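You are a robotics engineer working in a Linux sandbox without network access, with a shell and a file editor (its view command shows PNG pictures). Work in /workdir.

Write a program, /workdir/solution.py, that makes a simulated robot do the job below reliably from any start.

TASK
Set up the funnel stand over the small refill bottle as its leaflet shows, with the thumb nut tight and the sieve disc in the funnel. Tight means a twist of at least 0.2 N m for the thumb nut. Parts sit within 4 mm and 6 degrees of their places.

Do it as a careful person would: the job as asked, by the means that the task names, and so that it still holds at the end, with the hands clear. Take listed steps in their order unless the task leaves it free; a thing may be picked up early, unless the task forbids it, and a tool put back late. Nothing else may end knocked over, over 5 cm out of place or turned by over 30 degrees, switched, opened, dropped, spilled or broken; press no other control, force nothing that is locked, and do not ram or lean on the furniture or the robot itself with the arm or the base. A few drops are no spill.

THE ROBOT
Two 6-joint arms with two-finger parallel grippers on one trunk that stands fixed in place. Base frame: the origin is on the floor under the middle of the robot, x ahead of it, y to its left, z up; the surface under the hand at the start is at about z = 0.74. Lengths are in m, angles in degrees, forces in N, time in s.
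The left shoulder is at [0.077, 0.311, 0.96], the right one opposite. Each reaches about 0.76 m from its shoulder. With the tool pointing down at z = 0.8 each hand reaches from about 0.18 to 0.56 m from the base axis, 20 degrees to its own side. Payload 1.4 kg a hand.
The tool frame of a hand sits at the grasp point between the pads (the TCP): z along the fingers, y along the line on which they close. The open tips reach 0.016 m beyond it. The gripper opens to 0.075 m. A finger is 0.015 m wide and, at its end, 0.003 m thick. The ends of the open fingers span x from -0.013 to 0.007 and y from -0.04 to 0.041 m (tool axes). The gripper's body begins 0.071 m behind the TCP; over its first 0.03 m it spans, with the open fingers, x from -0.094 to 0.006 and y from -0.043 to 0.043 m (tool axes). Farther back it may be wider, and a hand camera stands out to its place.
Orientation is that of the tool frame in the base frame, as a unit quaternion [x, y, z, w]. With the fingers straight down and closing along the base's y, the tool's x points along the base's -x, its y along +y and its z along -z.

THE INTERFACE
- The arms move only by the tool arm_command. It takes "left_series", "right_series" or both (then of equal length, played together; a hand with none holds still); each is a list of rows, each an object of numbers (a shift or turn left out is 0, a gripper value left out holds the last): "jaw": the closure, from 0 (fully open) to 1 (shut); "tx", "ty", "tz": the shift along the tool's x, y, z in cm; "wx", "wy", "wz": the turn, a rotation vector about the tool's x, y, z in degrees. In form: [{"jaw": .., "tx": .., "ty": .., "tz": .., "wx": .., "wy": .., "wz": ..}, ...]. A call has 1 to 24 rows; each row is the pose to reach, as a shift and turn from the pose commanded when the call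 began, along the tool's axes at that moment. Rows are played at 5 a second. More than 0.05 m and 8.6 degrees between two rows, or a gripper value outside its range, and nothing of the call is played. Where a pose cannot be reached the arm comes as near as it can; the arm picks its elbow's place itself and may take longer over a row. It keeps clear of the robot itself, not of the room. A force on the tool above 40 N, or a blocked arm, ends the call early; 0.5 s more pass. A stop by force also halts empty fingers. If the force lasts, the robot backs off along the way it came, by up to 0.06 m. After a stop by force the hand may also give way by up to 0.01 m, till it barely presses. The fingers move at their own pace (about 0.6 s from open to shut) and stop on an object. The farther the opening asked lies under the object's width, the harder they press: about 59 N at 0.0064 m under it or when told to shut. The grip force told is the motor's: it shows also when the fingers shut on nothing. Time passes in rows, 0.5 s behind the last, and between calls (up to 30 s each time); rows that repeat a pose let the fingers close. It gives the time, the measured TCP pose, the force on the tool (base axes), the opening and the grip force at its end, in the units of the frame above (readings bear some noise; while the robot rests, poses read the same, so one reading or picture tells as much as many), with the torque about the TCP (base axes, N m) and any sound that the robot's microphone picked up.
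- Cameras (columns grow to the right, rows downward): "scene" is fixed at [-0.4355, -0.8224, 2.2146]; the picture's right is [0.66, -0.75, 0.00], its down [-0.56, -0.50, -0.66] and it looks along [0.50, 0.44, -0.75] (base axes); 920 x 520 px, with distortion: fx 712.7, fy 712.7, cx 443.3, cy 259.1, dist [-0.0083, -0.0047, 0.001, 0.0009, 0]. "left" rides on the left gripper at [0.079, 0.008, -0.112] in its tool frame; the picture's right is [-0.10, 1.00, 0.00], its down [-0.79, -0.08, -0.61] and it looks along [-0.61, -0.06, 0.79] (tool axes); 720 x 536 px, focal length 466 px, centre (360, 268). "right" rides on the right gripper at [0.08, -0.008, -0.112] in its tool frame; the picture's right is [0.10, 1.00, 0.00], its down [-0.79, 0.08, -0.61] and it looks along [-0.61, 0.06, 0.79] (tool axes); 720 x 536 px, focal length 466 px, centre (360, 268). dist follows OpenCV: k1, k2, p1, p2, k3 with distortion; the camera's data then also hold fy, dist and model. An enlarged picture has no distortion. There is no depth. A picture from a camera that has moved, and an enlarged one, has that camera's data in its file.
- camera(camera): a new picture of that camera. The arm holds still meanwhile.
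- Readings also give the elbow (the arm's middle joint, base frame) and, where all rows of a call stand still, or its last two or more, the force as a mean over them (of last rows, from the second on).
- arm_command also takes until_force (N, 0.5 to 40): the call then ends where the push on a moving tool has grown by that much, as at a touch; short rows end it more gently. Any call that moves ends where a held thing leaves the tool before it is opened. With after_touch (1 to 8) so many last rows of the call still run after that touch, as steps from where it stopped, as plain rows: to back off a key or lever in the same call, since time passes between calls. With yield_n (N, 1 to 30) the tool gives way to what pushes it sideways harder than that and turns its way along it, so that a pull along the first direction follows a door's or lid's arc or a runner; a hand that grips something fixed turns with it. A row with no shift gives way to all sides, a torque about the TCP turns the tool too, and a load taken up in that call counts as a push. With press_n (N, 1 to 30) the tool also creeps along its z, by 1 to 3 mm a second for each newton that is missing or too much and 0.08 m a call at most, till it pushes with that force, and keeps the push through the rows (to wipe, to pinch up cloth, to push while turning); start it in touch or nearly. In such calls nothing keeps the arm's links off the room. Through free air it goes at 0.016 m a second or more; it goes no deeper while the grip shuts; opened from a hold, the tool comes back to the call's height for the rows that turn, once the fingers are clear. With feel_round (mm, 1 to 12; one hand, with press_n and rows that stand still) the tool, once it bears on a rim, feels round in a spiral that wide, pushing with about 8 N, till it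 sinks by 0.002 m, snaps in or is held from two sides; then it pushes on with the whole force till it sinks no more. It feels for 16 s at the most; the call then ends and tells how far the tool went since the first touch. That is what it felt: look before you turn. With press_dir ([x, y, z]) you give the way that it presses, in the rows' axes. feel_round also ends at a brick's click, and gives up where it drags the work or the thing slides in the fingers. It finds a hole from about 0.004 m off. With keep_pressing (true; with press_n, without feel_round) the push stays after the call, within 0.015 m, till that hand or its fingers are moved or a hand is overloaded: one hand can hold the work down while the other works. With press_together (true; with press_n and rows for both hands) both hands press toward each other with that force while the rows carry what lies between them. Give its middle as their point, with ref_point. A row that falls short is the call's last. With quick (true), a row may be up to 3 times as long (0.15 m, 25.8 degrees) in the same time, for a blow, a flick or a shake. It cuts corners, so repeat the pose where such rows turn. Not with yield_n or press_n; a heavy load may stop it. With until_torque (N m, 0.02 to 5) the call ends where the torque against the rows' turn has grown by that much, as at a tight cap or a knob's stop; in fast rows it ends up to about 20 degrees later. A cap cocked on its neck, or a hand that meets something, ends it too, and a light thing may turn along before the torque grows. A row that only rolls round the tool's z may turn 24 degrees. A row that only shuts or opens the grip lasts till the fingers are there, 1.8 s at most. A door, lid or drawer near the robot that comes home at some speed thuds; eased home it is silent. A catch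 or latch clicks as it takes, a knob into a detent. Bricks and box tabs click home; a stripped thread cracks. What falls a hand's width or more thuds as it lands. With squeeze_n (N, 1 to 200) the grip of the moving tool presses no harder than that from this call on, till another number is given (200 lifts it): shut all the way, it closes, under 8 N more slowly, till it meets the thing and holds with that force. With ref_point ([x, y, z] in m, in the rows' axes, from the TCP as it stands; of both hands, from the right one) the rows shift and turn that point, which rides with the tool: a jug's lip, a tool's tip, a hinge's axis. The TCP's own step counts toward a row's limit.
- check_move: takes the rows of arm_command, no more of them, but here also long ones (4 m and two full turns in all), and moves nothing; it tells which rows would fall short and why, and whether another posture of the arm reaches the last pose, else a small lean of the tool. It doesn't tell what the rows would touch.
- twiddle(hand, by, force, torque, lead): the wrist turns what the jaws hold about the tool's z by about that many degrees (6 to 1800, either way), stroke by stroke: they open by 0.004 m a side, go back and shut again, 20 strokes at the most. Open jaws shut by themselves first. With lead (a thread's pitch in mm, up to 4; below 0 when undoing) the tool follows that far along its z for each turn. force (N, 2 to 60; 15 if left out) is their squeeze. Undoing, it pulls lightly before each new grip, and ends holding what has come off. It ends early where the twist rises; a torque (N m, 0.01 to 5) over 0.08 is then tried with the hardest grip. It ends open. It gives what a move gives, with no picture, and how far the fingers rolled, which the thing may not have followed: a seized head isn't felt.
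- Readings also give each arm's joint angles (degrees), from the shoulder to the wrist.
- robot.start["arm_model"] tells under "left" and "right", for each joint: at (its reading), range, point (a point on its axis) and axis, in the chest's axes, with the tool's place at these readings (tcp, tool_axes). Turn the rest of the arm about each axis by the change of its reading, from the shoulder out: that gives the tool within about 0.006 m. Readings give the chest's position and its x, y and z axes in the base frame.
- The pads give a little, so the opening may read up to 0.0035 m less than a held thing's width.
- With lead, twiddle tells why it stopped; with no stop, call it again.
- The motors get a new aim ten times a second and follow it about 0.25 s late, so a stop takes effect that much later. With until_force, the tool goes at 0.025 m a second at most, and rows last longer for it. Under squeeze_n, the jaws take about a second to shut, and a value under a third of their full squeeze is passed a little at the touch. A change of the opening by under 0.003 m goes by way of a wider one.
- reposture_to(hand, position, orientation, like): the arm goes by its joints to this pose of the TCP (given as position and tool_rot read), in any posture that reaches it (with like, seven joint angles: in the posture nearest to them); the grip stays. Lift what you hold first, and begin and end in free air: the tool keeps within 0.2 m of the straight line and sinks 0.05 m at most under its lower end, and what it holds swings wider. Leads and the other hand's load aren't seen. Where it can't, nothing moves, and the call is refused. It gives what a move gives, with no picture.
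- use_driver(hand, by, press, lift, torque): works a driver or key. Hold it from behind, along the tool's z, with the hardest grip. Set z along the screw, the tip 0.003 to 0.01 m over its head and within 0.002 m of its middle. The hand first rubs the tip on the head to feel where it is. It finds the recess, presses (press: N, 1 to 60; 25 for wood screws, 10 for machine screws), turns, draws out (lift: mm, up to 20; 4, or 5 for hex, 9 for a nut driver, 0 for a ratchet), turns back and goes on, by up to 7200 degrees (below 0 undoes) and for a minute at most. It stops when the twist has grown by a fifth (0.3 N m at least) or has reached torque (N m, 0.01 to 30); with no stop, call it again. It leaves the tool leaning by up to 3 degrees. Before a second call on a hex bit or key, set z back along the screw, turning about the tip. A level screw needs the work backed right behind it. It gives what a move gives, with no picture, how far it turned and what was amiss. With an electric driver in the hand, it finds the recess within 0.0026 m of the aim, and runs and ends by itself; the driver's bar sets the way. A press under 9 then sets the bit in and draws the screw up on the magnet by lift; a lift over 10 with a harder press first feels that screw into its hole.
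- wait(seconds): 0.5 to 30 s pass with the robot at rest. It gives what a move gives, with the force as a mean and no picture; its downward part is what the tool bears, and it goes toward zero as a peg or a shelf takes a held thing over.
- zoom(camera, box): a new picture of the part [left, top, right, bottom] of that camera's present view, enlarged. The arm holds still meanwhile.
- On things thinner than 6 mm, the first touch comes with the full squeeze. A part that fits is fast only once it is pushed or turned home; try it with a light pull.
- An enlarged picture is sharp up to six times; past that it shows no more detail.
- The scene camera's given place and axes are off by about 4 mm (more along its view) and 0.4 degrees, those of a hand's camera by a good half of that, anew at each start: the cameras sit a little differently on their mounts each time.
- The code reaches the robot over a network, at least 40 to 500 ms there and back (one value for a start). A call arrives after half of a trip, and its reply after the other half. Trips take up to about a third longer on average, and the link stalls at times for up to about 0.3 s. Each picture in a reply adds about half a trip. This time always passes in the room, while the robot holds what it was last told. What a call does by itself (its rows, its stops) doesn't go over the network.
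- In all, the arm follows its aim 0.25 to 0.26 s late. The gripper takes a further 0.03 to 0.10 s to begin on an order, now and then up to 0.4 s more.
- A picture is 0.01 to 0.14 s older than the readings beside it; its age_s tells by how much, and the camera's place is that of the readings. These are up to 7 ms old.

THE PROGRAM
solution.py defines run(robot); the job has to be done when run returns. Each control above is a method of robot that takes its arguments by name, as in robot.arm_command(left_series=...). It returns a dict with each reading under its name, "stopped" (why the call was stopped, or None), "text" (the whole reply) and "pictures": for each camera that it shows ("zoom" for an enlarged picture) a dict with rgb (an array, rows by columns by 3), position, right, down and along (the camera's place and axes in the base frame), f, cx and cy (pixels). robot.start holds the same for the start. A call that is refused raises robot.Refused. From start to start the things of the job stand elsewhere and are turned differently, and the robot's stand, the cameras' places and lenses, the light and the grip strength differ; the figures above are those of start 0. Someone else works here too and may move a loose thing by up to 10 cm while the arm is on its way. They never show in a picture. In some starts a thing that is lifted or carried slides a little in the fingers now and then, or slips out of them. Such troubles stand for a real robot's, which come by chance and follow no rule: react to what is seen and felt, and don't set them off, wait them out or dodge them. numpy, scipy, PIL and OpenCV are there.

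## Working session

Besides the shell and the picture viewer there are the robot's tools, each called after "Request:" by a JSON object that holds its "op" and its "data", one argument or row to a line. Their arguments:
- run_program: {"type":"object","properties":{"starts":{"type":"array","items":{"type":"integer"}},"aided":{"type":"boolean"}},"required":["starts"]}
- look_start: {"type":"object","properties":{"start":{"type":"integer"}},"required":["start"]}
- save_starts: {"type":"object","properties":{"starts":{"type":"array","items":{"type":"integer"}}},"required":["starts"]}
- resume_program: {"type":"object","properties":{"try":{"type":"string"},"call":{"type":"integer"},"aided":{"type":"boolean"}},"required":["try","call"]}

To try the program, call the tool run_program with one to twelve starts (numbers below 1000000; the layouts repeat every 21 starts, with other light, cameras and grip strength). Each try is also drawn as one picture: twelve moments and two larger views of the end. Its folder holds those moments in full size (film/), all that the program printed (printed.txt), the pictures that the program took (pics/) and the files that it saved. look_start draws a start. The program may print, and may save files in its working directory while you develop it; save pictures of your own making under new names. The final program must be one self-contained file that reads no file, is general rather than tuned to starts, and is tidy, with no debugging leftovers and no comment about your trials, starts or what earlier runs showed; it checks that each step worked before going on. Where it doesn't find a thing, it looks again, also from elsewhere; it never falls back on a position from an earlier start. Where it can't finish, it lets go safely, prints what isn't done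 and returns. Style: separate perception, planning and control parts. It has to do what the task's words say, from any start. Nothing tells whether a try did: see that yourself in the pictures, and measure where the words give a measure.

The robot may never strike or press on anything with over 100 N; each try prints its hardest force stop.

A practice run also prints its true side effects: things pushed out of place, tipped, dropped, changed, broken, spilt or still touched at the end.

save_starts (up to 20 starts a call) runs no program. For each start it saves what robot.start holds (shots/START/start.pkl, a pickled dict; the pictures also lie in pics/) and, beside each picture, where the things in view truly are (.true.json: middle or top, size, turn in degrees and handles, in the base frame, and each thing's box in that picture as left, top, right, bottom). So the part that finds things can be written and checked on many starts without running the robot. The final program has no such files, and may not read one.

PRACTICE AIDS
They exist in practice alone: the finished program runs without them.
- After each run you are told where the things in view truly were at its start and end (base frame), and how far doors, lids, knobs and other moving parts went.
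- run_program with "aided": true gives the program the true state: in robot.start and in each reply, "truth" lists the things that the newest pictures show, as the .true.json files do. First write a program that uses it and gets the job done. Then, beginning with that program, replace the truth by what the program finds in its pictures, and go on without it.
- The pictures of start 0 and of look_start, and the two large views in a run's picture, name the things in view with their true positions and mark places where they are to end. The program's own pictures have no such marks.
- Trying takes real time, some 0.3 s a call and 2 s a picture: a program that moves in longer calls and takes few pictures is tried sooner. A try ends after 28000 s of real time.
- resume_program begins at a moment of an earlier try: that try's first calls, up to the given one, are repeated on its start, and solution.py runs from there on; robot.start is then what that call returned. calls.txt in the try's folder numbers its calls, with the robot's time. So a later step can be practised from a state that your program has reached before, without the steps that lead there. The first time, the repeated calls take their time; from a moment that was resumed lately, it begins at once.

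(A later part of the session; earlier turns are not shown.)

```bash
cd /workdir; cat dev/build.sh; grep "CENTRE\|SLID\|OVER" runs/050_*/log.txt | cut -c1-220 | head -80
```

```text
#!/bin/bash
# usage: dev/build.sh [extra files...]  -> solution.py and dev/sol.py
cd /workdir; cat dev/src/*.py > dev/sol.py; cat dev/sol.py "$@" > solution.py; python3 -m py_compile solution.py
runs/050_start333/log.txt:[564 1097s] OVER 2 T:[0.469, -0.085, 0.949] y159.0 t0 T:[0.469, -0.086, 0.909] y-59.0 t0 T:[0.47, -0.049, 0.926] y-90.0 t0 T:[0.47, -0.05, 0.774] y-90.0 t0
runs/050_start333/log.txt:[565 1097s] CENTRE [-2.  -0.1] sd 1.5 T:[0.469, -0.085, 0.949] y159.0 t0 T:[0.469, -0.086, 0.909] y-59.0 t0 T:[0.47, -0.049, 0.926] y-90.0 t0 T:[0.47, -0.05, 0.774] y-90.0 t0
runs/050_start333/log.txt:[580 1117s] SLID want [2.  0.1 0. ] got [ 2.1  0.5  0.2  0.2 -0.2  0. ] T:[0.47, -0.083, 0.949] y160.0 t1 T:[0.47, -0.084, 0.91] y-58.0 t0
runs/050_start333/log.txt:[592 1143s] OVER 2 T:[0.471, -0.085, 0.949] y161.0 t0 T:[0.47, -0.085, 0.909] y-57.0 t0 T:[0.47, -0.049, 0.926] y-90.0 t0 T:[0.47, -0.05, 0.774] y-90.0 t0
runs/050_start333/log.txt:[593 1143s] CENTRE [ 0.1 -0.1] sd 1.5 T:[0.471, -0.085, 0.949] y161.0 t0 T:[0.47, -0.085, 0.909] y-57.0 t0 T:[0.47, -0.049, 0.926] y-90.0 t0 T:[0.47, -0.05, 0.774] y-90.0 t0
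runs/050_start333/log.txt:[601 1158s] SLID want [-0.1  0.1  0. ] got [0. 0. 0. 0. 0. 0.] T:[0.471, -0.085, 0.949] y161.0 t0 T:[0.47, -0.085, 0.909] y-57.0 t0
runs/050_start333/log.txt:[613 1185s] OVER 2 T:[0.471, -0.085, 0.949] y161.0 t0 T:[0.47, -0.085, 0.909] y-57.0 t0 T:[0.47, -0.049, 0.926] y-90.0 t0 T:[0.47, -0.05, 0.774] y-90.0 t0
runs/050_start334/log.txt:[551 1061s] OVER 2 T:[0.469, -0.084, 0.949] y-160.0 t0 T:[0.47, -0.085, 0.909] y-140.0 t0 T:[0.47, -0.049, 0.926] y-90.0 t0 T:[0.47, -0.05, 0.774] y-90.0 t0
runs/050_start334/log.txt:[552 1061s] CENTRE [-0.8  0.1] sd 1.5 T:[0.469, -0.084, 0.949] y-160.0 t0 T:[0.47, -0.085, 0.909] y-140.0 t0 T:[0.47, -0.049, 0.926] y-90.0 t0 T:[0.47, -0.05, 0.774] y-90.0 t0
runs/050_start334/log.txt:[560 1075s] SLID want [ 0.8 -0.1  0. ] got [0. 0. 0. 0. 0. 0.] T:[0.47, -0.084, 0.949] y-160.0 t1 T:[0.47, -0.085, 0.909] y-139.0 t0
runs/050_start334/log.txt:[572 1100s] OVER 2 T:[0.47, -0.084, 0.949] y-160.0 t0 T:[0.47, -0.085, 0.909] y-139.0 t0 T:[0.471, -0.049, 0.926] y-90.0 t0 T:[0.47, -0.05, 0.774] y-90.0 t0
runs/050_start334/log.txt:[573 1100s] CENTRE [-1.   0.2] sd 1.5 T:[0.47, -0.084, 0.949] y-160.0 t0 T:[0.47, -0.085, 0.909] y-139.0 t0 T:[0.471, -0.049, 0.926] y-90.0 t0 T:[0.47, -0.05, 0.774] y-90.0 t0
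runs/050_start334/log.txt:[586 1119s] SLID want [ 1.  -0.2  0. ] got [0. 0. 0. 0. 0. 0.] T:[0.47, -0.084, 0.949] y-160.0 t1 T:[0.47, -0.085, 0.909] y-139.0 t0
runs/050_start334/log.txt:[598 1144s] OVER 2 T:[0.47, -0.084, 0.949] y-160.0 t0 T:[0.47, -0.085, 0.909] y-139.0 t0 T:[0.471, -0.049, 0.926] y-90.0 t0 T:[0.47, -0.05, 0.774] y-90.0 t0
runs/050_start335/log.txt:[498 1016s] OVER 2 T:[0.468, -0.085, 0.949] y111.0 t0 T:[0.469, -0.085, 0.909] y124.0 t0 T:[0.47, -0.049, 0.926] y-90.0 t0 T:[0.47, -0.05, 0.774] y-90.0 t0
runs/050_start335/log.txt:[499 1016s] CENTRE [-1.8 -0.2] sd 1.4 T:[0.468, -0.085, 0.949] y111.0 t0 T:[0.469, -0.085, 0.909] y124.0 t0 T:[0.47, -0.049, 0.926] y-90.0 t0 T:[0.47, -0.05, 0.774] y-90.0 t0
runs/050_start335/log.txt:[509 1035s] SLID want [1.8 0.2 0. ] got [ 1.7  0.1  1.2  0.  -0.4  0.2] T:[0.469, -0.084, 0.949] y111.0 t1 T:[0.47, -0.085, 0.909] y124.0 t0
runs/050_start335/log.txt:[520 1060s] OVER 2 T:[0.469, -0.084, 0.949] y111.0 t0 T:[0.47, -0.085, 0.909] y124.0 t0 T:[0.47, -0.049, 0.926] y-90.0 t0 T:[0.47, -0.05, 0.774] y-90.0 t0
runs/050_start335/log.txt:[521 1060s] CENTRE [-1.4  0.4] sd 1.4 T:[0.469, -0.084, 0.949] y111.0 t0 T:[0.47, -0.085, 0.909] y124.0 t0 T:[0.47, -0.049, 0.926] y-90.0 t0 T:[0.47, -0.05, 0.774] y-90.0 t0
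runs/050_start335/log.txt:[533 1080s] SLID want [ 1.4 -0.4  0. ] got [1.3 0.6 0.1 0.1 0.1 0.1] T:[0.47, -0.083, 0.949] y111.0 t0 T:[0.47, -0.084, 0.91] y124.0 t0
runs/050_start335/log.txt:[544 1105s] OVER 2 T:[0.47, -0.084, 0.949] y111.0 t0 T:[0.47, -0.085, 0.909] y124.0 t0 T:[0.47, -0.049, 0.926] y-90.0 t0 T:[0.47, -0.05, 0.774] y-90.0 t0
runs/050_start336/log.txt:[552 1324s] OVER 2 T:[0.519, -0.136, 0.949] y119.0 t0 T:[0.52, -0.135, 0.909] y-63.0 t0 T:[0.52, -0.099, 0.926] y-90.0 t0 T:[0.52, -0.1, 0.774] y-90.0 t0
runs/050_start336/log.txt:[553 1324s] CENTRE [-1.7 -0.8] sd 1.7 T:[0.519, -0.136, 0.949] y119.0 t0 T:[0.52, -0.135, 0.909] y-63.0 t0 T:[0.52, -0.099, 0.926] y-90.0 t0 T:[0.52, -0.1, 0.774] y-90.0 t0
runs/050_start336/log.txt:[567 1351s] SLID want [1.7 0.8 0. ] got [ 1.2  1.   1.3  0.  -0.1  0.1] T:[0.52, -0.134, 0.95] y119.0 t0 T:[0.52, -0.135, 0.909] y-63.0 t0
runs/050_start336/log.txt:[580 1384s] OVER 2 T:[0.52, -0.134, 0.949] y119.0 t0 T:[0.52, -0.135, 0.909] y-63.0 t0 T:[0.52, -0.099, 0.926] y-90.0 t0 T:[0.52, -0.1, 0.774] y-90.0 t0
runs/050_start336/log.txt:[581 1384s] CENTRE [-0.8  0.8] sd 1.6 T:[0.52, -0.134, 0.949] y119.0 t0 T:[0.52, -0.135, 0.909] y-63.0 t0 T:[0.52, -0.099, 0.926] y-90.0 t0 T:[0.52, -0.1, 0.774] y-90.0 t0
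runs/050_start336/log.txt:[594 1409s] SLID want [ 0.8 -0.8  0. ] got [ 0.6 -0.9  0.2 -0.1 -0.  -0.1] T:[0.519, -0.133, 0.95] y133.0 t1 T:[0.519, -0.135, 0.909] y-64.0 t0
runs/050_start336/log.txt:[607 1443s] OVER 2 T:[0.519, -0.134, 0.949] y133.0 t0 T:[0.519, -0.135, 0.909] y-64.0 t0 T:[0.52, -0.099, 0.926] y-90.0 t0 T:[0.52, -0.1, 0.774] y-90.0 t0
runs/050_start337/log.txt:[544 1306s] OVER 2 T:[0.47, -0.037, 0.949] y22.0 t0 T:[0.469, -0.037, 0.909] y44.0 t0 T:[0.47, 0.001, 0.926] y-90.0 t0 T:[0.47, 0.0, 0.774] y-90.0 t0
runs/050_start337/log.txt:[545 1306s] CENTRE [-0.6 -2.9] sd 2.0 T:[0.47, -0.037, 0.949] y22.0 t0 T:[0.469, -0.037, 0.909] y44.0 t0 T:[0.47, 0.001, 0.926] y-90.0 t0 T:[0.47, 0.0, 0.774] y-90.0 t0
runs/050_start337/log.txt:[556 1328s] SLID want [0.6 2.9 0. ] got [ 0.4  3.4  0.7  0.  -0.  -0. ] T:[0.471, -0.034, 0.949] y22.0 t0 T:[0.47, -0.035, 0.91] y45.0 t0
runs/050_start337/log.txt:[568 1359s] OVER 2 T:[0.471, -0.035, 0.949] y22.0 t0 T:[0.47, -0.036, 0.909] y45.0 t0 T:[0.47, 0.001, 0.926] y-90.0 t0 T:[0.47, 0.0, 0.774] y-90.0 t0
runs/050_start337/log.txt:[569 1359s] CENTRE [-0.1 -0.8] sd 2.0 T:[0.471, -0.035, 0.949] y22.0 t0 T:[0.47, -0.036, 0.909] y45.0 t0 T:[0.47, 0.001, 0.926] y-90.0 t0 T:[0.47, 0.0, 0.774] y-90.0 t0
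runs/050_start337/log.txt:[581 1384s] SLID want [0.1 0.8 0. ] got [0. 0. 0. 0. 0. 0.] T:[0.469, -0.035, 0.949] y21.0 t0 T:[0.469, -0.036, 0.909] y45.0 t0
runs/050_start337/log.txt:[593 1415s] OVER 2 T:[0.469, -0.035, 0.949] y21.0 t0 T:[0.47, -0.036, 0.909] y45.0 t0 T:[0.47, 0.001, 0.926] y-90.0 t0 T:[0.47, 0.0, 0.774] y-90.0 t0
runs/050_start339/log.txt:[527 1077s] OVER 1 T:[0.571, -0.235, 0.949] y10.0 t0 T:[0.57, -0.235, 0.909] y132.0 t0 T:[0.57, -0.199, 0.926] y-91.0 t0 T:[0.57, -0.2, 0.774] y-90.0 t0
runs/050_start339/log.txt:[528 1077s] CENTRE [1.  0.5] sd 3.9 T:[0.571, -0.235, 0.949] y10.0 t0 T:[0.57, -0.235, 0.909] y132.0 t0 T:[0.57, -0.199, 0.926] y-91.0 t0 T:[0.57, -0.2, 0.774] y-90.0 t0
runs/050_start340/log.txt:[540 1188s] OVER 2 T:[0.483, -0.179, 0.949] y-63.0 t0 T:[0.484, -0.18, 0.909] y-69.0 t0 T:[0.51, -0.155, 0.926] y-135.0 t0 T:[0.509, -0.156, 0.774] y-135.0 t0
runs/050_start340/log.txt:[541 1188s] CENTRE [-1.1  0.7] sd 1.5 T:[0.483, -0.179, 0.949] y-63.0 t0 T:[0.484, -0.18, 0.909] y-69.0 t0 T:[0.51, -0.155, 0.926] y-135.0 t0 T:[0.509, -0.156, 0.774] y-135.0 t0
runs/050_start340/log.txt:[551 1207s] SLID want [ 1.1 -0.7  0. ] got [ 0.6 -0.4  0.1 -0.1 -0.  -0. ] T:[0.483, -0.179, 0.949] y-63.0 t0 T:[0.483, -0.18, 0.909] y-70.0 t0
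runs/050_start340/log.txt:[564 1237s] OVER 2 T:[0.483, -0.179, 0.949] y-63.0 t0 T:[0.483, -0.18, 0.909] y-70.0 t0 T:[0.51, -0.155, 0.926] y-135.0 t0 T:[0.509, -0.156, 0.774] y-135.0 t0
runs/050_start340/log.txt:[565 1237s] CENTRE [-1.1  0.8] sd 1.5 T:[0.483, -0.179, 0.949] y-63.0 t0 T:[0.483, -0.18, 0.909] y-70.0 t0 T:[0.51, -0.155, 0.926] y-135.0 t0 T:[0.509, -0.156, 0.774] y-135.0 t0
runs/050_start340/log.txt:[575 1256s] SLID want [ 1.1 -0.8  0. ] got [ 1.7 -0.9  0.2  0.2 -0.4  0. ] T:[0.485, -0.179, 0.949] y-64.0 t1 T:[0.484, -0.18, 0.909] y-68.0 t0
runs/050_start340/log.txt:[588 1287s] OVER 2 T:[0.485, -0.179, 0.949] y-64.0 t0 T:[0.485, -0.18, 0.909] y-68.0 t0 T:[0.51, -0.155, 0.926] y-135.0 t0 T:[0.509, -0.156, 0.774] y-135.0 t0
runs/050_start342/log.txt:[653 1341s] OVER 2 T:[0.567, -0.086, 0.949] y38.0 t0 T:[0.569, -0.086, 0.909] y-95.0 t0 T:[0.57, -0.049, 0.926] y-90.0 t0 T:[0.57, -0.05, 0.774] y-90.0 t0
runs/050_start342/log.txt:[654 1341s] CENTRE [-2.7 -1.3] sd 1.7 T:[0.567, -0.086, 0.949] y38.0 t0 T:[0.569, -0.086, 0.909] y-95.0 t0 T:[0.57, -0.049, 0.926] y-90.0 t0 T:[0.57, -0.05, 0.774] y-90.0 t0
runs/050_start342/log.txt:[665 1360s] SLID want [2.7 1.3 0. ] got [ 3.4  2.6  0.4 -0.1  0.   0.2] T:[0.571, -0.084, 0.949] y39.0 t0 T:[0.57, -0.085, 0.909] y-96.0 t0
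runs/050_start342/log.txt:[678 1388s] OVER 2 T:[0.571, -0.084, 0.949] y39.0 t0 T:[0.57, -0.085, 0.909] y-96.0 t0 T:[0.57, -0.049, 0.926] y-90.0 t0 T:[0.57, -0.05, 0.774] y-90.0 t0
runs/050_start342/log.txt:[679 1388s] CENTRE [0.4 0.4] sd 1.6 T:[0.571, -0.084, 0.949] y39.0 t0 T:[0.57, -0.085, 0.909] y-96.0 t0 T:[0.57, -0.049, 0.926] y-90.0 t0 T:[0.57, -0.05, 0.774] y-90.0 t0
runs/050_start342/log.txt:[688 1406s] SLID want [-0.4 -0.4  0. ] got [0. 0. 0. 0. 0. 0.] T:[0.571, -0.085, 0.949] y39.0 t0 T:[0.57, -0.085, 0.909] y-96.0 t0
runs/050_start342/log.txt:[701 1434s] OVER 2 T:[0.571, -0.085, 0.949] y39.0 t0 T:[0.57, -0.085, 0.909] y-96.0 t0 T:[0.57, -0.049, 0.926] y-90.0 t0 T:[0.57, -0.05, 0.774] y-90.0 t0
runs/050_start343/log.txt:[585 1197s] OVER 2 T:[0.469, -0.086, 0.949] y176.0 t0 T:[0.471, -0.086, 0.909] y0.0 t0 T:[0.47, -0.049, 0.926] y-90.0 t0 T:[0.47, -0.05, 0.774] y-90.0 t0
runs/050_start343/log.txt:[586 1197s] CENTRE [-0.7 -1.7] sd 1.5 T:[0.469, -0.086, 0.949] y176.0 t0 T:[0.471, -0.086, 0.909] y0.0 t0 T:[0.47, -0.049, 0.926] y-90.0 t0 T:[0.47, -0.05, 0.774] y-90.0 t0
runs/050_start343/log.txt:[596 1215s] SLID want [0.7 1.7 0. ] got [-0.   1.6 -0.1  0.  -0.  -0. ] T:[0.47, -0.086, 0.949] y176.0 t0 T:[0.471, -0.086, 0.909] y0.0 t0
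runs/050_start343/log.txt:[608 1243s] OVER 2 T:[0.47, -0.086, 0.949] y176.0 t0 T:[0.471, -0.086, 0.909] y0.0 t0 T:[0.47, -0.049, 0.926] y-90.0 t0 T:[0.47, -0.05, 0.774] y-90.0 t0
runs/050_start343/log.txt:[609 1243s] CENTRE [ 0.1 -1.7] sd 1.5 T:[0.47, -0.086, 0.949] y176.0 t0 T:[0.471, -0.086, 0.909] y0.0 t0 T:[0.47, -0.049, 0.926] y-90.0 t0 T:[0.47, -0.05, 0.774] y-90.0 t0
runs/050_start343/log.txt:[619 1261s] SLID want [-0.1  1.7  0. ] got [-0.3  1.9  0.4 -0.1 -0.   0.1] T:[0.469, -0.084, 0.95] y177.0 t0 T:[0.47, -0.085, 0.91] y0.0 t0
runs/050_start343/log.txt:[631 1289s] OVER 2 T:[0.47, -0.085, 0.949] y178.0 t0 T:[0.471, -0.086, 0.909] y0.0 t0 T:[0.47, -0.049, 0.926] y-90.0 t0 T:[0.47, -0.05, 0.774] y-90.0 t0
runs/050_start346/log.txt:[554 1206s] OVER 2 T:[0.469, 0.014, 0.949] y-33.0 t0 T:[0.47, 0.015, 0.909] y100.0 t0 T:[0.471, 0.051, 0.926] y-89.0 t0 T:[0.47, 0.05, 0.774] y-90.0 t0
runs/050_start346/log.txt:[555 1206s] CENTRE [-1.4 -1.3] sd 1.5 T:[0.469, 0.014, 0.949] y-33.0 t0 T:[0.47, 0.015, 0.909] y100.0 t0 T:[0.471, 0.051, 0.926] y-89.0 t0 T:[0.47, 0.05, 0.774] y-90.0 t0
runs/050_start346/log.txt:[564 1224s] SLID want [1.4 1.3 0. ] got [ 0.7  1.3  0.2 -0.   0.  -0. ] T:[0.471, 0.014, 0.951] y-33.0 t1 T:[0.471, 0.015, 0.909] y100.0 t0
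runs/050_start346/log.txt:[576 1254s] OVER 2 T:[0.471, 0.014, 0.949] y-33.0 t0 T:[0.471, 0.015, 0.909] y100.0 t0 T:[0.471, 0.051, 0.926] y-89.0 t0 T:[0.47, 0.05, 0.774] y-90.0 t0
runs/050_start346/log.txt:[577 1254s] CENTRE [ 0.3 -1.3] sd 1.5 T:[0.471, 0.014, 0.949] y-33.0 t0 T:[0.471, 0.015, 0.909] y100.0 t0 T:[0.471, 0.051, 0.926] y-89.0 t0 T:[0.47, 0.05, 0.774] y-90.0 t0
runs/050_start346/log.txt:[588 1275s] SLID want [-0.3  1.3  0. ] got [-0.8  0.9  0.2 -0.   0.  -0. ] T:[0.471, 0.015, 0.949] y-33.0 t1 T:[0.471, 0.015, 0.909] y100.0 t0
runs/050_start346/log.txt:[600 1304s] OVER 2 T:[0.471, 0.015, 0.949] y-33.0 t0 T:[0.471, 0.015, 0.909] y100.0 t0 T:[0.471, 0.051, 0.926] y-89.0 t0 T:[0.47, 0.05, 0.774] y-90.0 t0
runs/050_start349/log.txt:[514 967s] OVER 2 T:[0.483, -0.178, 0.949] y37.0 t0 T:[0.483, -0.179, 0.909] y-98.0 t0 T:[0.51, -0.155, 0.926] y-135.0 t0 T:[0.509, -0.156, 0.774] y-135.0 t0
runs/050_start349/log.txt:[515 967s] CENTRE [-1.3  2.3] sd 1.5 T:[0.483, -0.178, 0.949] y37.0 t0 T:[0.483, -0.179, 0.909] y-98.0 t0 T:[0.51, -0.155, 0.926] y-135.0 t0 T:[0.509, -0.156, 0.774] y-135.0 t0
runs/050_start349/log.txt:[523 980s] SLID want [ 1.3 -2.3  0. ] got [ 1.1 -2.4  0.3  0.  -0.  -0. ] T:[0.483, -0.177, 0.949] y36.0 t1 T:[0.483, -0.179, 0.909] y-98.0 t1
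runs/050_start349/log.txt:[536 1007s] OVER 2 T:[0.483, -0.178, 0.949] y37.0 t0 T:[0.483, -0.18, 0.909] y-98.0 t0 T:[0.51, -0.155, 0.926] y-135.0 t0 T:[0.509, -0.156, 0.774] y-135.0 t0
runs/050_start349/log.txt:[537 1007s] CENTRE [-0.8  2.1] sd 1.5 T:[0.483, -0.178, 0.949] y37.0 t0 T:[0.483, -0.18, 0.909] y-98.0 t0 T:[0.51, -0.155, 0.926] y-135.0 t0 T:[0.509, -0.156, 0.774] y-135.0 t0
runs/050_start349/log.txt:[546 1021s] SLID want [ 0.8 -2.1  0. ] got [ 0.8 -1.   0.4 -0.1 -0.3  0.1] T:[0.484, -0.178, 0.949] y37.0 t1 T:[0.483, -0.179, 0.909] y-98.0 t1
runs/050_start349/log.txt:[559 1047s] OVER 2 T:[0.484, -0.178, 0.949] y37.0 t0 T:[0.483, -0.18, 0.909] y-98.0 t0 T:[0.51, -0.155, 0.926] y-135.0 t0 T:[0.509, -0.156, 0.774] y-135.0 t0
runs/050_start352/log.txt:[613 1138s] OVER 2 T:[0.524, 0.064, 0.949] y-143.0 t0 T:[0.523, 0.064, 0.909] y-37.0 t0 T:[0.521, 0.101, 0.926] y-89.0 t0 T:[0.52, 0.1, 0.774] y-90.0 t0
runs/050_start352/log.txt:[614 1138s] CENTRE [ 2.6 -1.3] sd 1.6 T:[0.524, 0.064, 0.949] y-143.0 t0 T:[0.523, 0.064, 0.909] y-37.0 t0 T:[0.521, 0.101, 0.926] y-89.0 t0 T:[0.52, 0.1, 0.774] y-90.0 t0
runs/050_start352/log.txt:[627 1157s] SLID want [-2.6  1.3  0. ] got [-3.1  2.5 -0.1  0.2  0.1  0.1] T:[0.521, 0.067, 0.949] y-144.0 t1 T:[0.521, 0.066, 0.91] y-37.0 t0
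runs/050_start352/log.txt:[640 1183s] OVER 2 T:[0.522, 0.066, 0.949] y-144.0 t0 T:[0.522, 0.065, 0.909] y-37.0 t0 T:[0.521, 0.101, 0.926] y-89.0 t0 T:[0.52, 0.1, 0.774] y-90.0 t0
runs/050_start352/log.txt:[641 1183s] CENTRE [ 1.2 -0.1] sd 1.6 T:[0.522, 0.066, 0.949] y-144.0 t0 T:[0.522, 0.065, 0.909] y-37.0 t0 T:[0.521, 0.101, 0.926] y-89.0 t0 T:[0.52, 0.1, 0.774] y-90.0 t0
runs/050_start352/log.txt:[651 1200s] SLID want [-1.2  0.1  0. ] got [ 0.1  0.4  0.8 -0.1 -0.2  0.1] T:[0.522, 0.065, 0.949] y-144.0 t0 T:[0.521, 0.065, 0.909] y-37.0 t0
runs/050_start352/log.txt:[664 1227s] OVER 2 T:[0.521, 0.066, 0.949] y-144.0 t0 T:[0.521, 0.065, 0.909] y-37.0 t0 T:[0.521, 0.101, 0.926] y-89.0 t0 T:[0.52, 0.1, 0.774] y-90.0 t0
```

```bash
cd /workdir; dev/build.sh; echo "dev-only: $(grep -c 'development only' solution.py)"; awk 'length>120' solution.py | head; wc -l solution.py; grep -n "truth\|open(\|pickle\|savez\|imwrite\|import " solution.py; cp -r dev/src tmp/src_051; cp solution.py tmp/solution_051.py; diff tmp/solution_049.py solution.py; python3 -m pyflakes solution.py 2>&1 | head
```

```text
dev-only: 0
2435 solution.py
7:import itertools
8:from contextlib import suppress
9:from dataclasses import dataclass, replace
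11:import cv2
12:import numpy as np
13:from numpy.linalg import inv, norm
14:from scipy.sparse.csgraph import dijkstra
15:from scipy.spatial.transform import Rotation
1698a1699,1707
> def plan_adjustment(place, part, frame):
>     """How to grip a mounted part that has a pose a little off its place."""
>     goals = [Berth(place.things[part])]
>     transfer = plan_transfer(place.rig, part, Berth(frame), goals, [], obstacles_in(place, part), 0)
>     if transfer is None:
>         raise Setback(f"there is no way to set the {part.name} right")
>     return transfer
> 
> 
1979a1989
> MOST_OFFSET = 3 * MM        # of the sieve disc, at which the play of all the parts under it adds up
2295,2297c2305
<         transfer = plan_transfer(self.rig, RING_ARM, Berth(frame), [Berth(home)], [], obstacles_in(place, RING_ARM), 0)
<         if transfer is None:
<             raise Setback("there is no way to turn the ring arm straight")
---
>         transfer = plan_adjustment(place, RING_ARM, frame)
2312,2313c2320,2321
<     def check_stand(self):
<         """Look the stand over from two sides. Returns the parts that show neither in their places nor elsewhere."""
---
>     def look_over(self):
>         """Views of the stand from above, one with each hand. The hands end at rest."""
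2316c2324,2341
<         return self.place.audit([*views, self.place.view("scene")])
---
>         return views
> 
>     def centre_sieve(self, views):
>         """If views show the sieve disc to be off the bottle's axis, slide it there. Returns whether that was needed."""
>         place = self.place
>         frame, doubt = place.gauge(SIEVE, place.things[SIEVE], BASE, views)
>         offset = gap(frame, place.things[BOTTLE])[:3] * [1, 1, 0]
>         if doubt > MOST_OFFSET or norm(offset) < MOST_OFFSET:
>             return False
>         transfer = plan_adjustment(place, SIEVE, frame)
>         place.unmount(SIEVE, frame)
>         arm = self.grasp(SIEVE, transfer)
>         try:
>             arm.settle(shifted(arm.tool, -offset), MM, 2)
>         finally:
>             if arm.load:
>                 self.leave(arm, place.berth(STAND_SEATS[SIEVE]))
>         return True
2323c2348
< MOST_MOVES, MOST_SETBACKS, MOST_ALIGNMENTS = 70, 14, 3
---
> MOST_MOVES, MOST_SETBACKS, MOST_ALIGNMENTS, MOST_CENTRINGS = 70, 14, 3, 2
2331c2356,2357
<         self.setbacks, self.alignments, self.straight, self.checked = 0, 0, False, False
---
>         self.setbacks = self.alignments = self.checks = 0
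>         self.straight = self.checked = False
2355a2382,2390
>     def check(self):
>         """Look the finished stand over. After anything has been set right, it is looked over again."""
>         views = self.handling.look_over()
>         for part in self.place.audit([*views, self.place.view("scene")]):
>             print(f"The {part.name} does not show in its place.")
>         if not self.undone:
>             self.checks += 1
>             self.checked = self.checks > MOST_CENTRINGS or not self.handling.centre_sieve(views)
> 
2363,2365c2398
<             for part in self.handling.check_stand():
<                 print(f"The {part.name} does not show in its place.")
<             self.checked = not self.undone
---
>             self.check()
python3.13: No module named pyflakes
```

Request:
{"op": "run_program", "data": {
  "starts": [254,258,259,260,263,264,265,266,267,268,269,270],
  "aided": false
}}

```text
start 254: the program ran to its end; ended at 1151 s after 593 calls; force stops 0; side effects: none; picture: runs/051_start254/film.png
truly, at the start (base frame, m): drip cup middle [0.393, -0.144, 0.749], turned -53.0 degrees; small refill bottle middle [0.349, -0.263, 0.802], turned 73.0 degrees; square post middle [0.53, 0.082, 0.849], turned -70.0 degrees; ring arm middle [0.324, 0.032, 0.746], turned 125.0 degrees; small orange funnel middle [0.535, 0.296, 0.779], turned -61.0 degrees; sieve disc middle [0.542, -0.33, 0.755], turned -127.0 degrees; thumb nut middle [0.372, 0.227, 0.747], turned 24.0 degrees; funnel holder middle [0.513, 0.129, 0.78], turned -70.0 degrees; funnel stand base middle [0.52, -0.1, 0.774], turned -90.0 degrees
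truly, at the end (base frame, m): drip cup middle [0.521, -0.135, 0.767], turned -112.0 degrees; small refill bottle middle [0.521, -0.134, 0.823], turned 148.0 degrees; square post middle [0.52, -0.041, 0.853], turned -90.0 degrees; ring arm middle [0.52, -0.099, 0.926], turned -90.0 degrees; small orange funnel middle [0.52, -0.135, 0.909], turned -150.0 degrees; sieve disc middle [0.521, -0.134, 0.949], turned -67.0 degrees; thumb nut middle [0.52, -0.041, 0.94], turned -49.0 degrees
Setback: the post cannot be put there as it is held.
The funnel stand is set up.

start 258: the program ran to its end; ended at 1242 s after 696 calls; force stops 0; side effects: none; picture: runs/051_start258/film.png
truly, at the start (base frame, m): drip cup middle [0.477, -0.298, 0.749], turned 65.0 degrees; small refill bottle middle [0.367, -0.161, 0.802], turned 109.0 degrees; square post middle [0.67, 0.131, 0.849], turned -53.0 degrees; ring arm middle [0.487, 0.244, 0.746], turned 105.0 degrees; small orange funnel middle [0.45, 0.288, 0.791], turned 28.0 degrees; sieve disc middle [0.63, -0.248, 0.755], turned -23.0 degrees; thumb nut middle [0.506, 0.101, 0.747], turned 28.0 degrees
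truly, at the end (base frame, m): drip cup middle [0.57, -0.085, 0.767], turned 6.0 degrees; small refill bottle middle [0.57, -0.085, 0.823], turned 15.0 degrees; square post middle [0.57, 0.009, 0.853], turned 0.0 degrees; ring arm middle [0.57, -0.049, 0.926], turned -91.0 degrees; small orange funnel middle [0.569, -0.085, 0.909], turned -105.0 degrees; sieve disc middle [0.57, -0.083, 0.949], turned 8.0 degrees; thumb nut middle [0.57, 0.009, 0.94], turned -69.0 degrees
Setback: the drip cup is not where it was.
Setback: the drip cup cannot be put there as it is held.
Setback: the ring arm is no longer in the fingers.
Setback: the left arm did not get through (stopped in row 2 (left hand): the held thing left the tool; the commanded pose is now the measured one).
Setback: the thumb nut is no longer in the fingers.
The funnel stand is set up.

start 259: the program ran to its end; ended at 1277 s after 563 calls; force stops 0; side effects: none; picture: runs/051_start259/film.png
truly, at the start (base frame, m): drip cup middle [0.312, -0.021, 0.749], turned -117.0 degrees; small refill bottle middle [0.349, -0.147, 0.802], turned 163.0 degrees; square post middle [0.553, 0.151, 0.849], turned -69.0 degrees; ring arm middle [0.306, 0.188, 0.746], turned 78.0 degrees; small orange funnel middle [0.575, -0.043, 0.779], turned -15.0 degrees; sieve disc middle [0.49, -0.375, 0.755], turned 71.0 degrees; thumb nut middle [0.346, -0.245, 0.747], turned 113.0 degrees; funnel holder middle [0.535, 0.197, 0.78], turned -69.0 degrees; funnel stand base middle [0.47, -0.05, 0.774], turned -90.0 degrees
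truly, at the end (base frame, m): drip cup middle [0.47, -0.086, 0.767], turned -176.0 degrees; small refill bottle middle [0.471, -0.086, 0.823], turned 103.0 degrees; square post middle [0.47, 0.009, 0.853], turned -90.0 degrees; ring arm middle [0.471, -0.049, 0.926], turned -89.0 degrees; small orange funnel middle [0.472, -0.087, 0.909], turned -14.0 degrees; sieve disc middle [0.473, -0.087, 0.949], turned 176.0 degrees; thumb nut middle [0.47, 0.009, 0.94], turned 163.0 degrees; funnel holder middle [0.534, 0.198, 0.78], turned -69.0 degrees
The funnel stand is set up.

start 260: the program ran to its end; ended at 1079 s after 489 calls; force stops 0; side effects: none; picture: runs/051_start260/film.png
truly, at the start (base frame, m): drip cup middle [0.274, -0.074, 0.749], turned 165.0 degrees; small refill bottle middle [0.412, -0.298, 0.802], turned 21.0 degrees; square post middle [0.541, 0.176, 0.849], turned -73.0 degrees; ring arm middle [0.307, 0.23, 0.746], turned 175.0 degrees; small orange funnel middle [0.504, 0.105, 0.779], turned -172.0 degrees; sieve disc middle [0.366, -0.064, 0.755], turned 9.0 degrees; thumb nut middle [0.3, 0.116, 0.747], turned -37.0 degrees; funnel stand base middle [0.47, -0.05, 0.774], turned -90.0 degrees; funnel holder middle [0.526, 0.224, 0.78], turned -73.0 degrees; funnel stand leaflet middle [0.683, -0.122, 0.873], turned -93.0 degrees
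truly, at the end (base frame, m): drip cup middle [0.471, -0.085, 0.767], turned -105.0 degrees; small refill bottle middle [0.471, -0.084, 0.823], turned 96.0 degrees; square post middle [0.47, 0.009, 0.853], turned -90.0 degrees; ring arm middle [0.47, -0.049, 0.926], turned -91.0 degrees; small orange funnel middle [0.469, -0.085, 0.909], turned 156.0 degrees; sieve disc middle [0.469, -0.084, 0.949], turned 52.0 degrees; thumb nut middle [0.47, 0.009, 0.94], turned -151.0 degrees; funnel holder middle [0.526, 0.224, 0.78], turned -73.0 degrees
The funnel stand is set up.

start 263: the program ran to its end; ended at 1022 s after 543 calls; force stops 0; side effects: none; picture: runs/051_start263/film.png
truly, at the start (base frame, m): drip cup middle [0.35, -0.09, 0.749], turned 167.0 degrees; small refill bottle middle [0.569, -0.264, 0.802], turned -44.0 degrees; square post middle [0.564, 0.1, 0.849], turned -99.0 degrees; ring arm middle [0.259, 0.145, 0.746], turned -141.0 degrees; small orange funnel middle [0.4, 0.241, 0.779], turned -72.0 degrees; sieve disc middle [0.397, -0.512, 0.755], turned 51.0 degrees; thumb nut middle [0.326, -0.26, 0.747], turned 41.0 degrees
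truly, at the end (base frame, m): drip cup middle [0.47, -0.134, 0.767], turned 121.0 degrees; small refill bottle middle [0.471, -0.134, 0.823], turned 16.0 degrees; square post middle [0.47, -0.04, 0.853], turned -90.0 degrees; ring arm middle [0.471, -0.099, 0.926], turned -90.0 degrees; small orange funnel middle [0.472, -0.135, 0.91], turned -165.0 degrees; sieve disc middle [0.472, -0.134, 0.949], turned 170.0 degrees; thumb nut middle [0.47, -0.041, 0.94], turned 102.0 degrees
The funnel stand is set up.

start 264: the program ran to its end; ended at 1049 s after 576 calls; force stops 0; side effects: none; picture: runs/051_start264/film.png
truly, at the start (base frame, m): drip cup middle [0.331, -0.043, 0.749], turned -94.0 degrees; small refill bottle middle [0.382, -0.134, 0.802], turned 110.0 degrees; square post middle [0.49, 0.173, 0.849], turned -109.0 degrees; ring arm middle [0.302, 0.132, 0.746], turned 78.0 degrees; small orange funnel middle [0.568, 0.218, 0.779], turned -42.0 degrees; sieve disc middle [0.522, -0.286, 0.755], turned -36.0 degrees; thumb nut middle [0.693, 0.159, 0.747], turned -124.0 degrees; funnel holder middle [0.506, 0.22, 0.78], turned -109.0 degrees; funnel stand base middle [0.52, -0.1, 0.774], turned -90.0 degrees
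truly, at the end (base frame, m): drip cup middle [0.52, -0.135, 0.767], turned -80.0 degrees; small refill bottle middle [0.519, -0.135, 0.823], turned 50.0 degrees; square post middle [0.52, -0.041, 0.853], turned -90.0 degrees; ring arm middle [0.52, -0.099, 0.926], turned -90.0 degrees; small orange funnel middle [0.519, -0.135, 0.909], turned -42.0 degrees; sieve disc middle [0.518, -0.134, 0.949], turned 24.0 degrees; thumb nut middle [0.52, -0.041, 0.94], turned 161.0 degrees; funnel holder middle [0.504, 0.22, 0.78], turned -109.0 degrees
The funnel stand is set up.

start 265: the program ran to its end; ended at 1107 s after 512 calls; force stops 0; side effects: none; picture: runs/051_start265/film.png
truly, at the start (base frame, m): drip cup middle [0.397, -0.29, 0.749], turned -87.0 degrees; small refill bottle middle [0.312, -0.379, 0.802], turned 45.0 degrees; square post middle [0.697, 0.018, 0.849], turned -118.0 degrees; ring arm middle [0.515, 0.166, 0.746], turned 29.0 degrees; small orange funnel middle [0.479, 0.009, 0.779], turned -66.0 degrees; sieve disc middle [0.293, -0.17, 0.755], turned 111.0 degrees; thumb nut middle [0.393, -0.138, 0.747], turned -147.0 degrees; funnel stand base middle [0.509, -0.156, 0.774], turned -135.0 degrees
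truly, at the end (base frame, m): drip cup middle [0.484, -0.18, 0.767], turned -28.0 degrees; small refill bottle middle [0.485, -0.179, 0.823], turned 134.0 degrees; square post middle [0.551, -0.114, 0.853], turned -135.0 degrees; ring arm middle [0.51, -0.155, 0.926], turned -135.0 degrees; small orange funnel middle [0.485, -0.18, 0.909], turned -96.0 degrees; sieve disc middle [0.486, -0.181, 0.949], turned 37.0 degrees; thumb nut middle [0.551, -0.114, 0.94], turned 87.0 degrees
Setback: the thumb nut is not where it was.
The funnel stand is set up.

start 266: the program ran to its end; ended at 1024 s after 505 calls; force stops 0; side effects: none; picture: runs/051_start266/film.png
truly, at the start (base frame, m): drip cup middle [0.317, 0.003, 0.749], turned -133.0 degrees; small refill bottle middle [0.39, -0.248, 0.802], turned 32.0 degrees; square post middle [0.528, 0.247, 0.849], turned -85.0 degrees; ring arm middle [0.26, 0.222, 0.746], turned 165.0 degrees; small orange funnel middle [0.39, 0.222, 0.779], turned 116.0 degrees; sieve disc middle [0.545, -0.298, 0.755], turned 150.0 degrees; thumb nut middle [0.633, 0.169, 0.747], turned -139.0 degrees; funnel holder middle [0.524, 0.297, 0.78], turned -85.0 degrees; funnel stand base middle [0.47, 0.0, 0.774], turned -90.0 degrees
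truly, at the end (base frame, m): drip cup middle [0.47, -0.034, 0.767], turned -59.0 degrees; small refill bottle middle [0.469, -0.034, 0.823], turned 123.0 degrees; square post middle [0.47, 0.059, 0.853], turned -90.0 degrees; ring arm middle [0.47, 0.001, 0.926], turned -90.0 degrees; small orange funnel middle [0.471, -0.035, 0.909], turned 27.0 degrees; sieve disc middle [0.472, -0.035, 0.949], turned -150.0 degrees; thumb nut middle [0.47, 0.059, 0.94], turned 147.0 degrees; funnel holder middle [0.523, 0.297, 0.78], turned -86.0 degrees
Setback: the thumb nut is no longer in the fingers.
The funnel stand is set up.

start 267: the program ran to its end; ended at 1110 s after 539 calls; force stops 0; side effects: none; picture: runs/051_start267/film.png
truly, at the start (base frame, m): drip cup middle [0.374, 0.019, 0.749], turned -87.0 degrees; small refill bottle middle [0.49, -0.277, 0.802], turned 39.0 degrees; square post middle [0.56, 0.16, 0.849], turned -90.0 degrees; ring arm middle [0.421, 0.236, 0.746], turned 87.0 degrees; small orange funnel middle [0.484, 0.263, 0.779], turned 8.0 degrees; sieve disc middle [0.39, -0.199, 0.755], turned -17.0 degrees; thumb nut middle [0.506, 0.088, 0.747], turned 147.0 degrees; funnel holder middle [0.56, 0.21, 0.78], turned -90.0 degrees; funnel stand base middle [0.52, -0.05, 0.774], turned -90.0 degrees
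truly, at the end (base frame, m): drip cup middle [0.52, -0.085, 0.767], turned -101.0 degrees; small refill bottle middle [0.52, -0.084, 0.823], turned 99.0 degrees; square post middle [0.52, 0.009, 0.853], turned -90.0 degrees; ring arm middle [0.52, -0.049, 0.926], turned -90.0 degrees; small orange funnel middle [0.519, -0.086, 0.909], turned -127.0 degrees; sieve disc middle [0.519, -0.087, 0.949], turned -77.0 degrees; thumb nut middle [0.52, 0.009, 0.94], turned 112.0 degrees
Setback: the drip cup is not where it was.
The funnel stand is set up.

start 268: the program ran to its end; ended at 1282 s after 569 calls; force stops 0; side effects: none; picture: runs/051_start268/film.png
truly, at the start (base frame, m): drip cup middle [0.517, -0.199, 0.749], turned 113.0 degrees; small refill bottle middle [0.526, -0.052, 0.802], turned 111.0 degrees; square post middle [0.49, 0.365, 0.849], turned -119.0 degrees; ring arm middle [0.364, 0.289, 0.746], turned 110.0 degrees; small orange funnel middle [0.368, 0.218, 0.779], turned -51.0 degrees; sieve disc middle [0.393, -0.116, 0.755], turned 172.0 degrees; thumb nut middle [0.364, 0.127, 0.747], turned -66.0 degrees; funnel stand base middle [0.52, 0.1, 0.774], turned -90.0 degrees; funnel holder middle [0.514, 0.409, 0.78], turned -119.0 degrees
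truly, at the end (base frame, m): drip cup middle [0.521, 0.065, 0.767], turned -158.0 degrees; small refill bottle middle [0.522, 0.065, 0.823], turned 157.0 degrees; square post middle [0.52, 0.159, 0.853], turned 180.0 degrees; ring arm middle [0.521, 0.101, 0.926], turned -89.0 degrees; small orange funnel middle [0.523, 0.064, 0.909], turned -37.0 degrees; sieve disc middle [0.524, 0.065, 0.949], turned -128.0 degrees; thumb nut middle [0.52, 0.159, 0.94], turned -11.0 degrees; funnel holder middle [0.514, 0.41, 0.78], turned -119.0 degrees
The funnel stand is set up.

start 269: the program ran to its end; ended at 1060 s after 519 calls; force stops 0; side effects: none; picture: runs/051_start269/film.png
truly, at the start (base frame, m): drip cup middle [0.568, -0.39, 0.749], turned 96.0 degrees; small refill bottle middle [0.48, -0.235, 0.802], turned -115.0 degrees; square post middle [0.536, 0.114, 0.849], turned -114.0 degrees; ring arm middle [0.393, 0.234, 0.746], turned -111.0 degrees; small orange funnel middle [0.39, 0.265, 0.779], turned 145.0 degrees; sieve disc middle [0.297, -0.334, 0.755], turned 57.0 degrees; thumb nut middle [0.374, -0.054, 0.747], turned -124.0 degrees; funnel stand base middle [0.47, -0.05, 0.774], turned -90.0 degrees
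truly, at the end (base frame, m): drip cup middle [0.471, -0.084, 0.767], turned 176.0 degrees; small refill bottle middle [0.471, -0.084, 0.823], turned -71.0 degrees; square post middle [0.47, 0.01, 0.853], turned -90.0 degrees; ring arm middle [0.469, -0.049, 0.926], turned -91.0 degrees; small orange funnel middle [0.468, -0.085, 0.91], turned 9.0 degrees; sieve disc middle [0.468, -0.084, 0.949], turned 161.0 degrees; thumb nut middle [0.47, 0.009, 0.94], turned 140.0 degrees
Setback: the thumb nut is no longer in the fingers.
Setback: the thumb nut is not where it was.
Setback: the thumb nut is not where it was.
The funnel stand is set up.

start 270: the program ran to its end; ended at 1107 s after 541 calls; force stops 0; side effects: none; picture: runs/051_start270/film.png
truly, at the start (base frame, m): drip cup middle [0.306, -0.076, 0.749], turned -132.0 degrees; small refill bottle middle [0.269, -0.25, 0.802], turned -116.0 degrees; square post middle [0.532, 0.162, 0.849], turned -81.0 degrees; ring arm middle [0.287, 0.068, 0.746], turned 132.0 degrees; small orange funnel middle [0.309, 0.204, 0.779], turned 0.0 degrees; sieve disc middle [0.455, -0.369, 0.755], turned 41.0 degrees; thumb nut middle [0.584, 0.087, 0.747], turned -103.0 degrees; funnel stand base middle [0.47, -0.05, 0.774], turned -90.0 degrees; funnel holder middle [0.524, 0.211, 0.78], turned -81.0 degrees
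truly, at the end (base frame, m): drip cup middle [0.47, -0.084, 0.767], turned -42.0 degrees; small refill bottle middle [0.47, -0.084, 0.823], turned -33.0 degrees; square post middle [0.47, 0.009, 0.853], turned -90.0 degrees; ring arm middle [0.471, -0.049, 0.926], turned -89.0 degrees; small orange funnel middle [0.471, -0.085, 0.909], turned -59.0 degrees; sieve disc middle [0.471, -0.084, 0.949], turned 169.0 degrees; thumb nut middle [0.47, 0.009, 0.94], turned -174.0 degrees; funnel holder middle [0.524, 0.211, 0.78], turned -81.0 degrees
Setback: the sieve disc is not where it was.
The funnel stand is set up.
```

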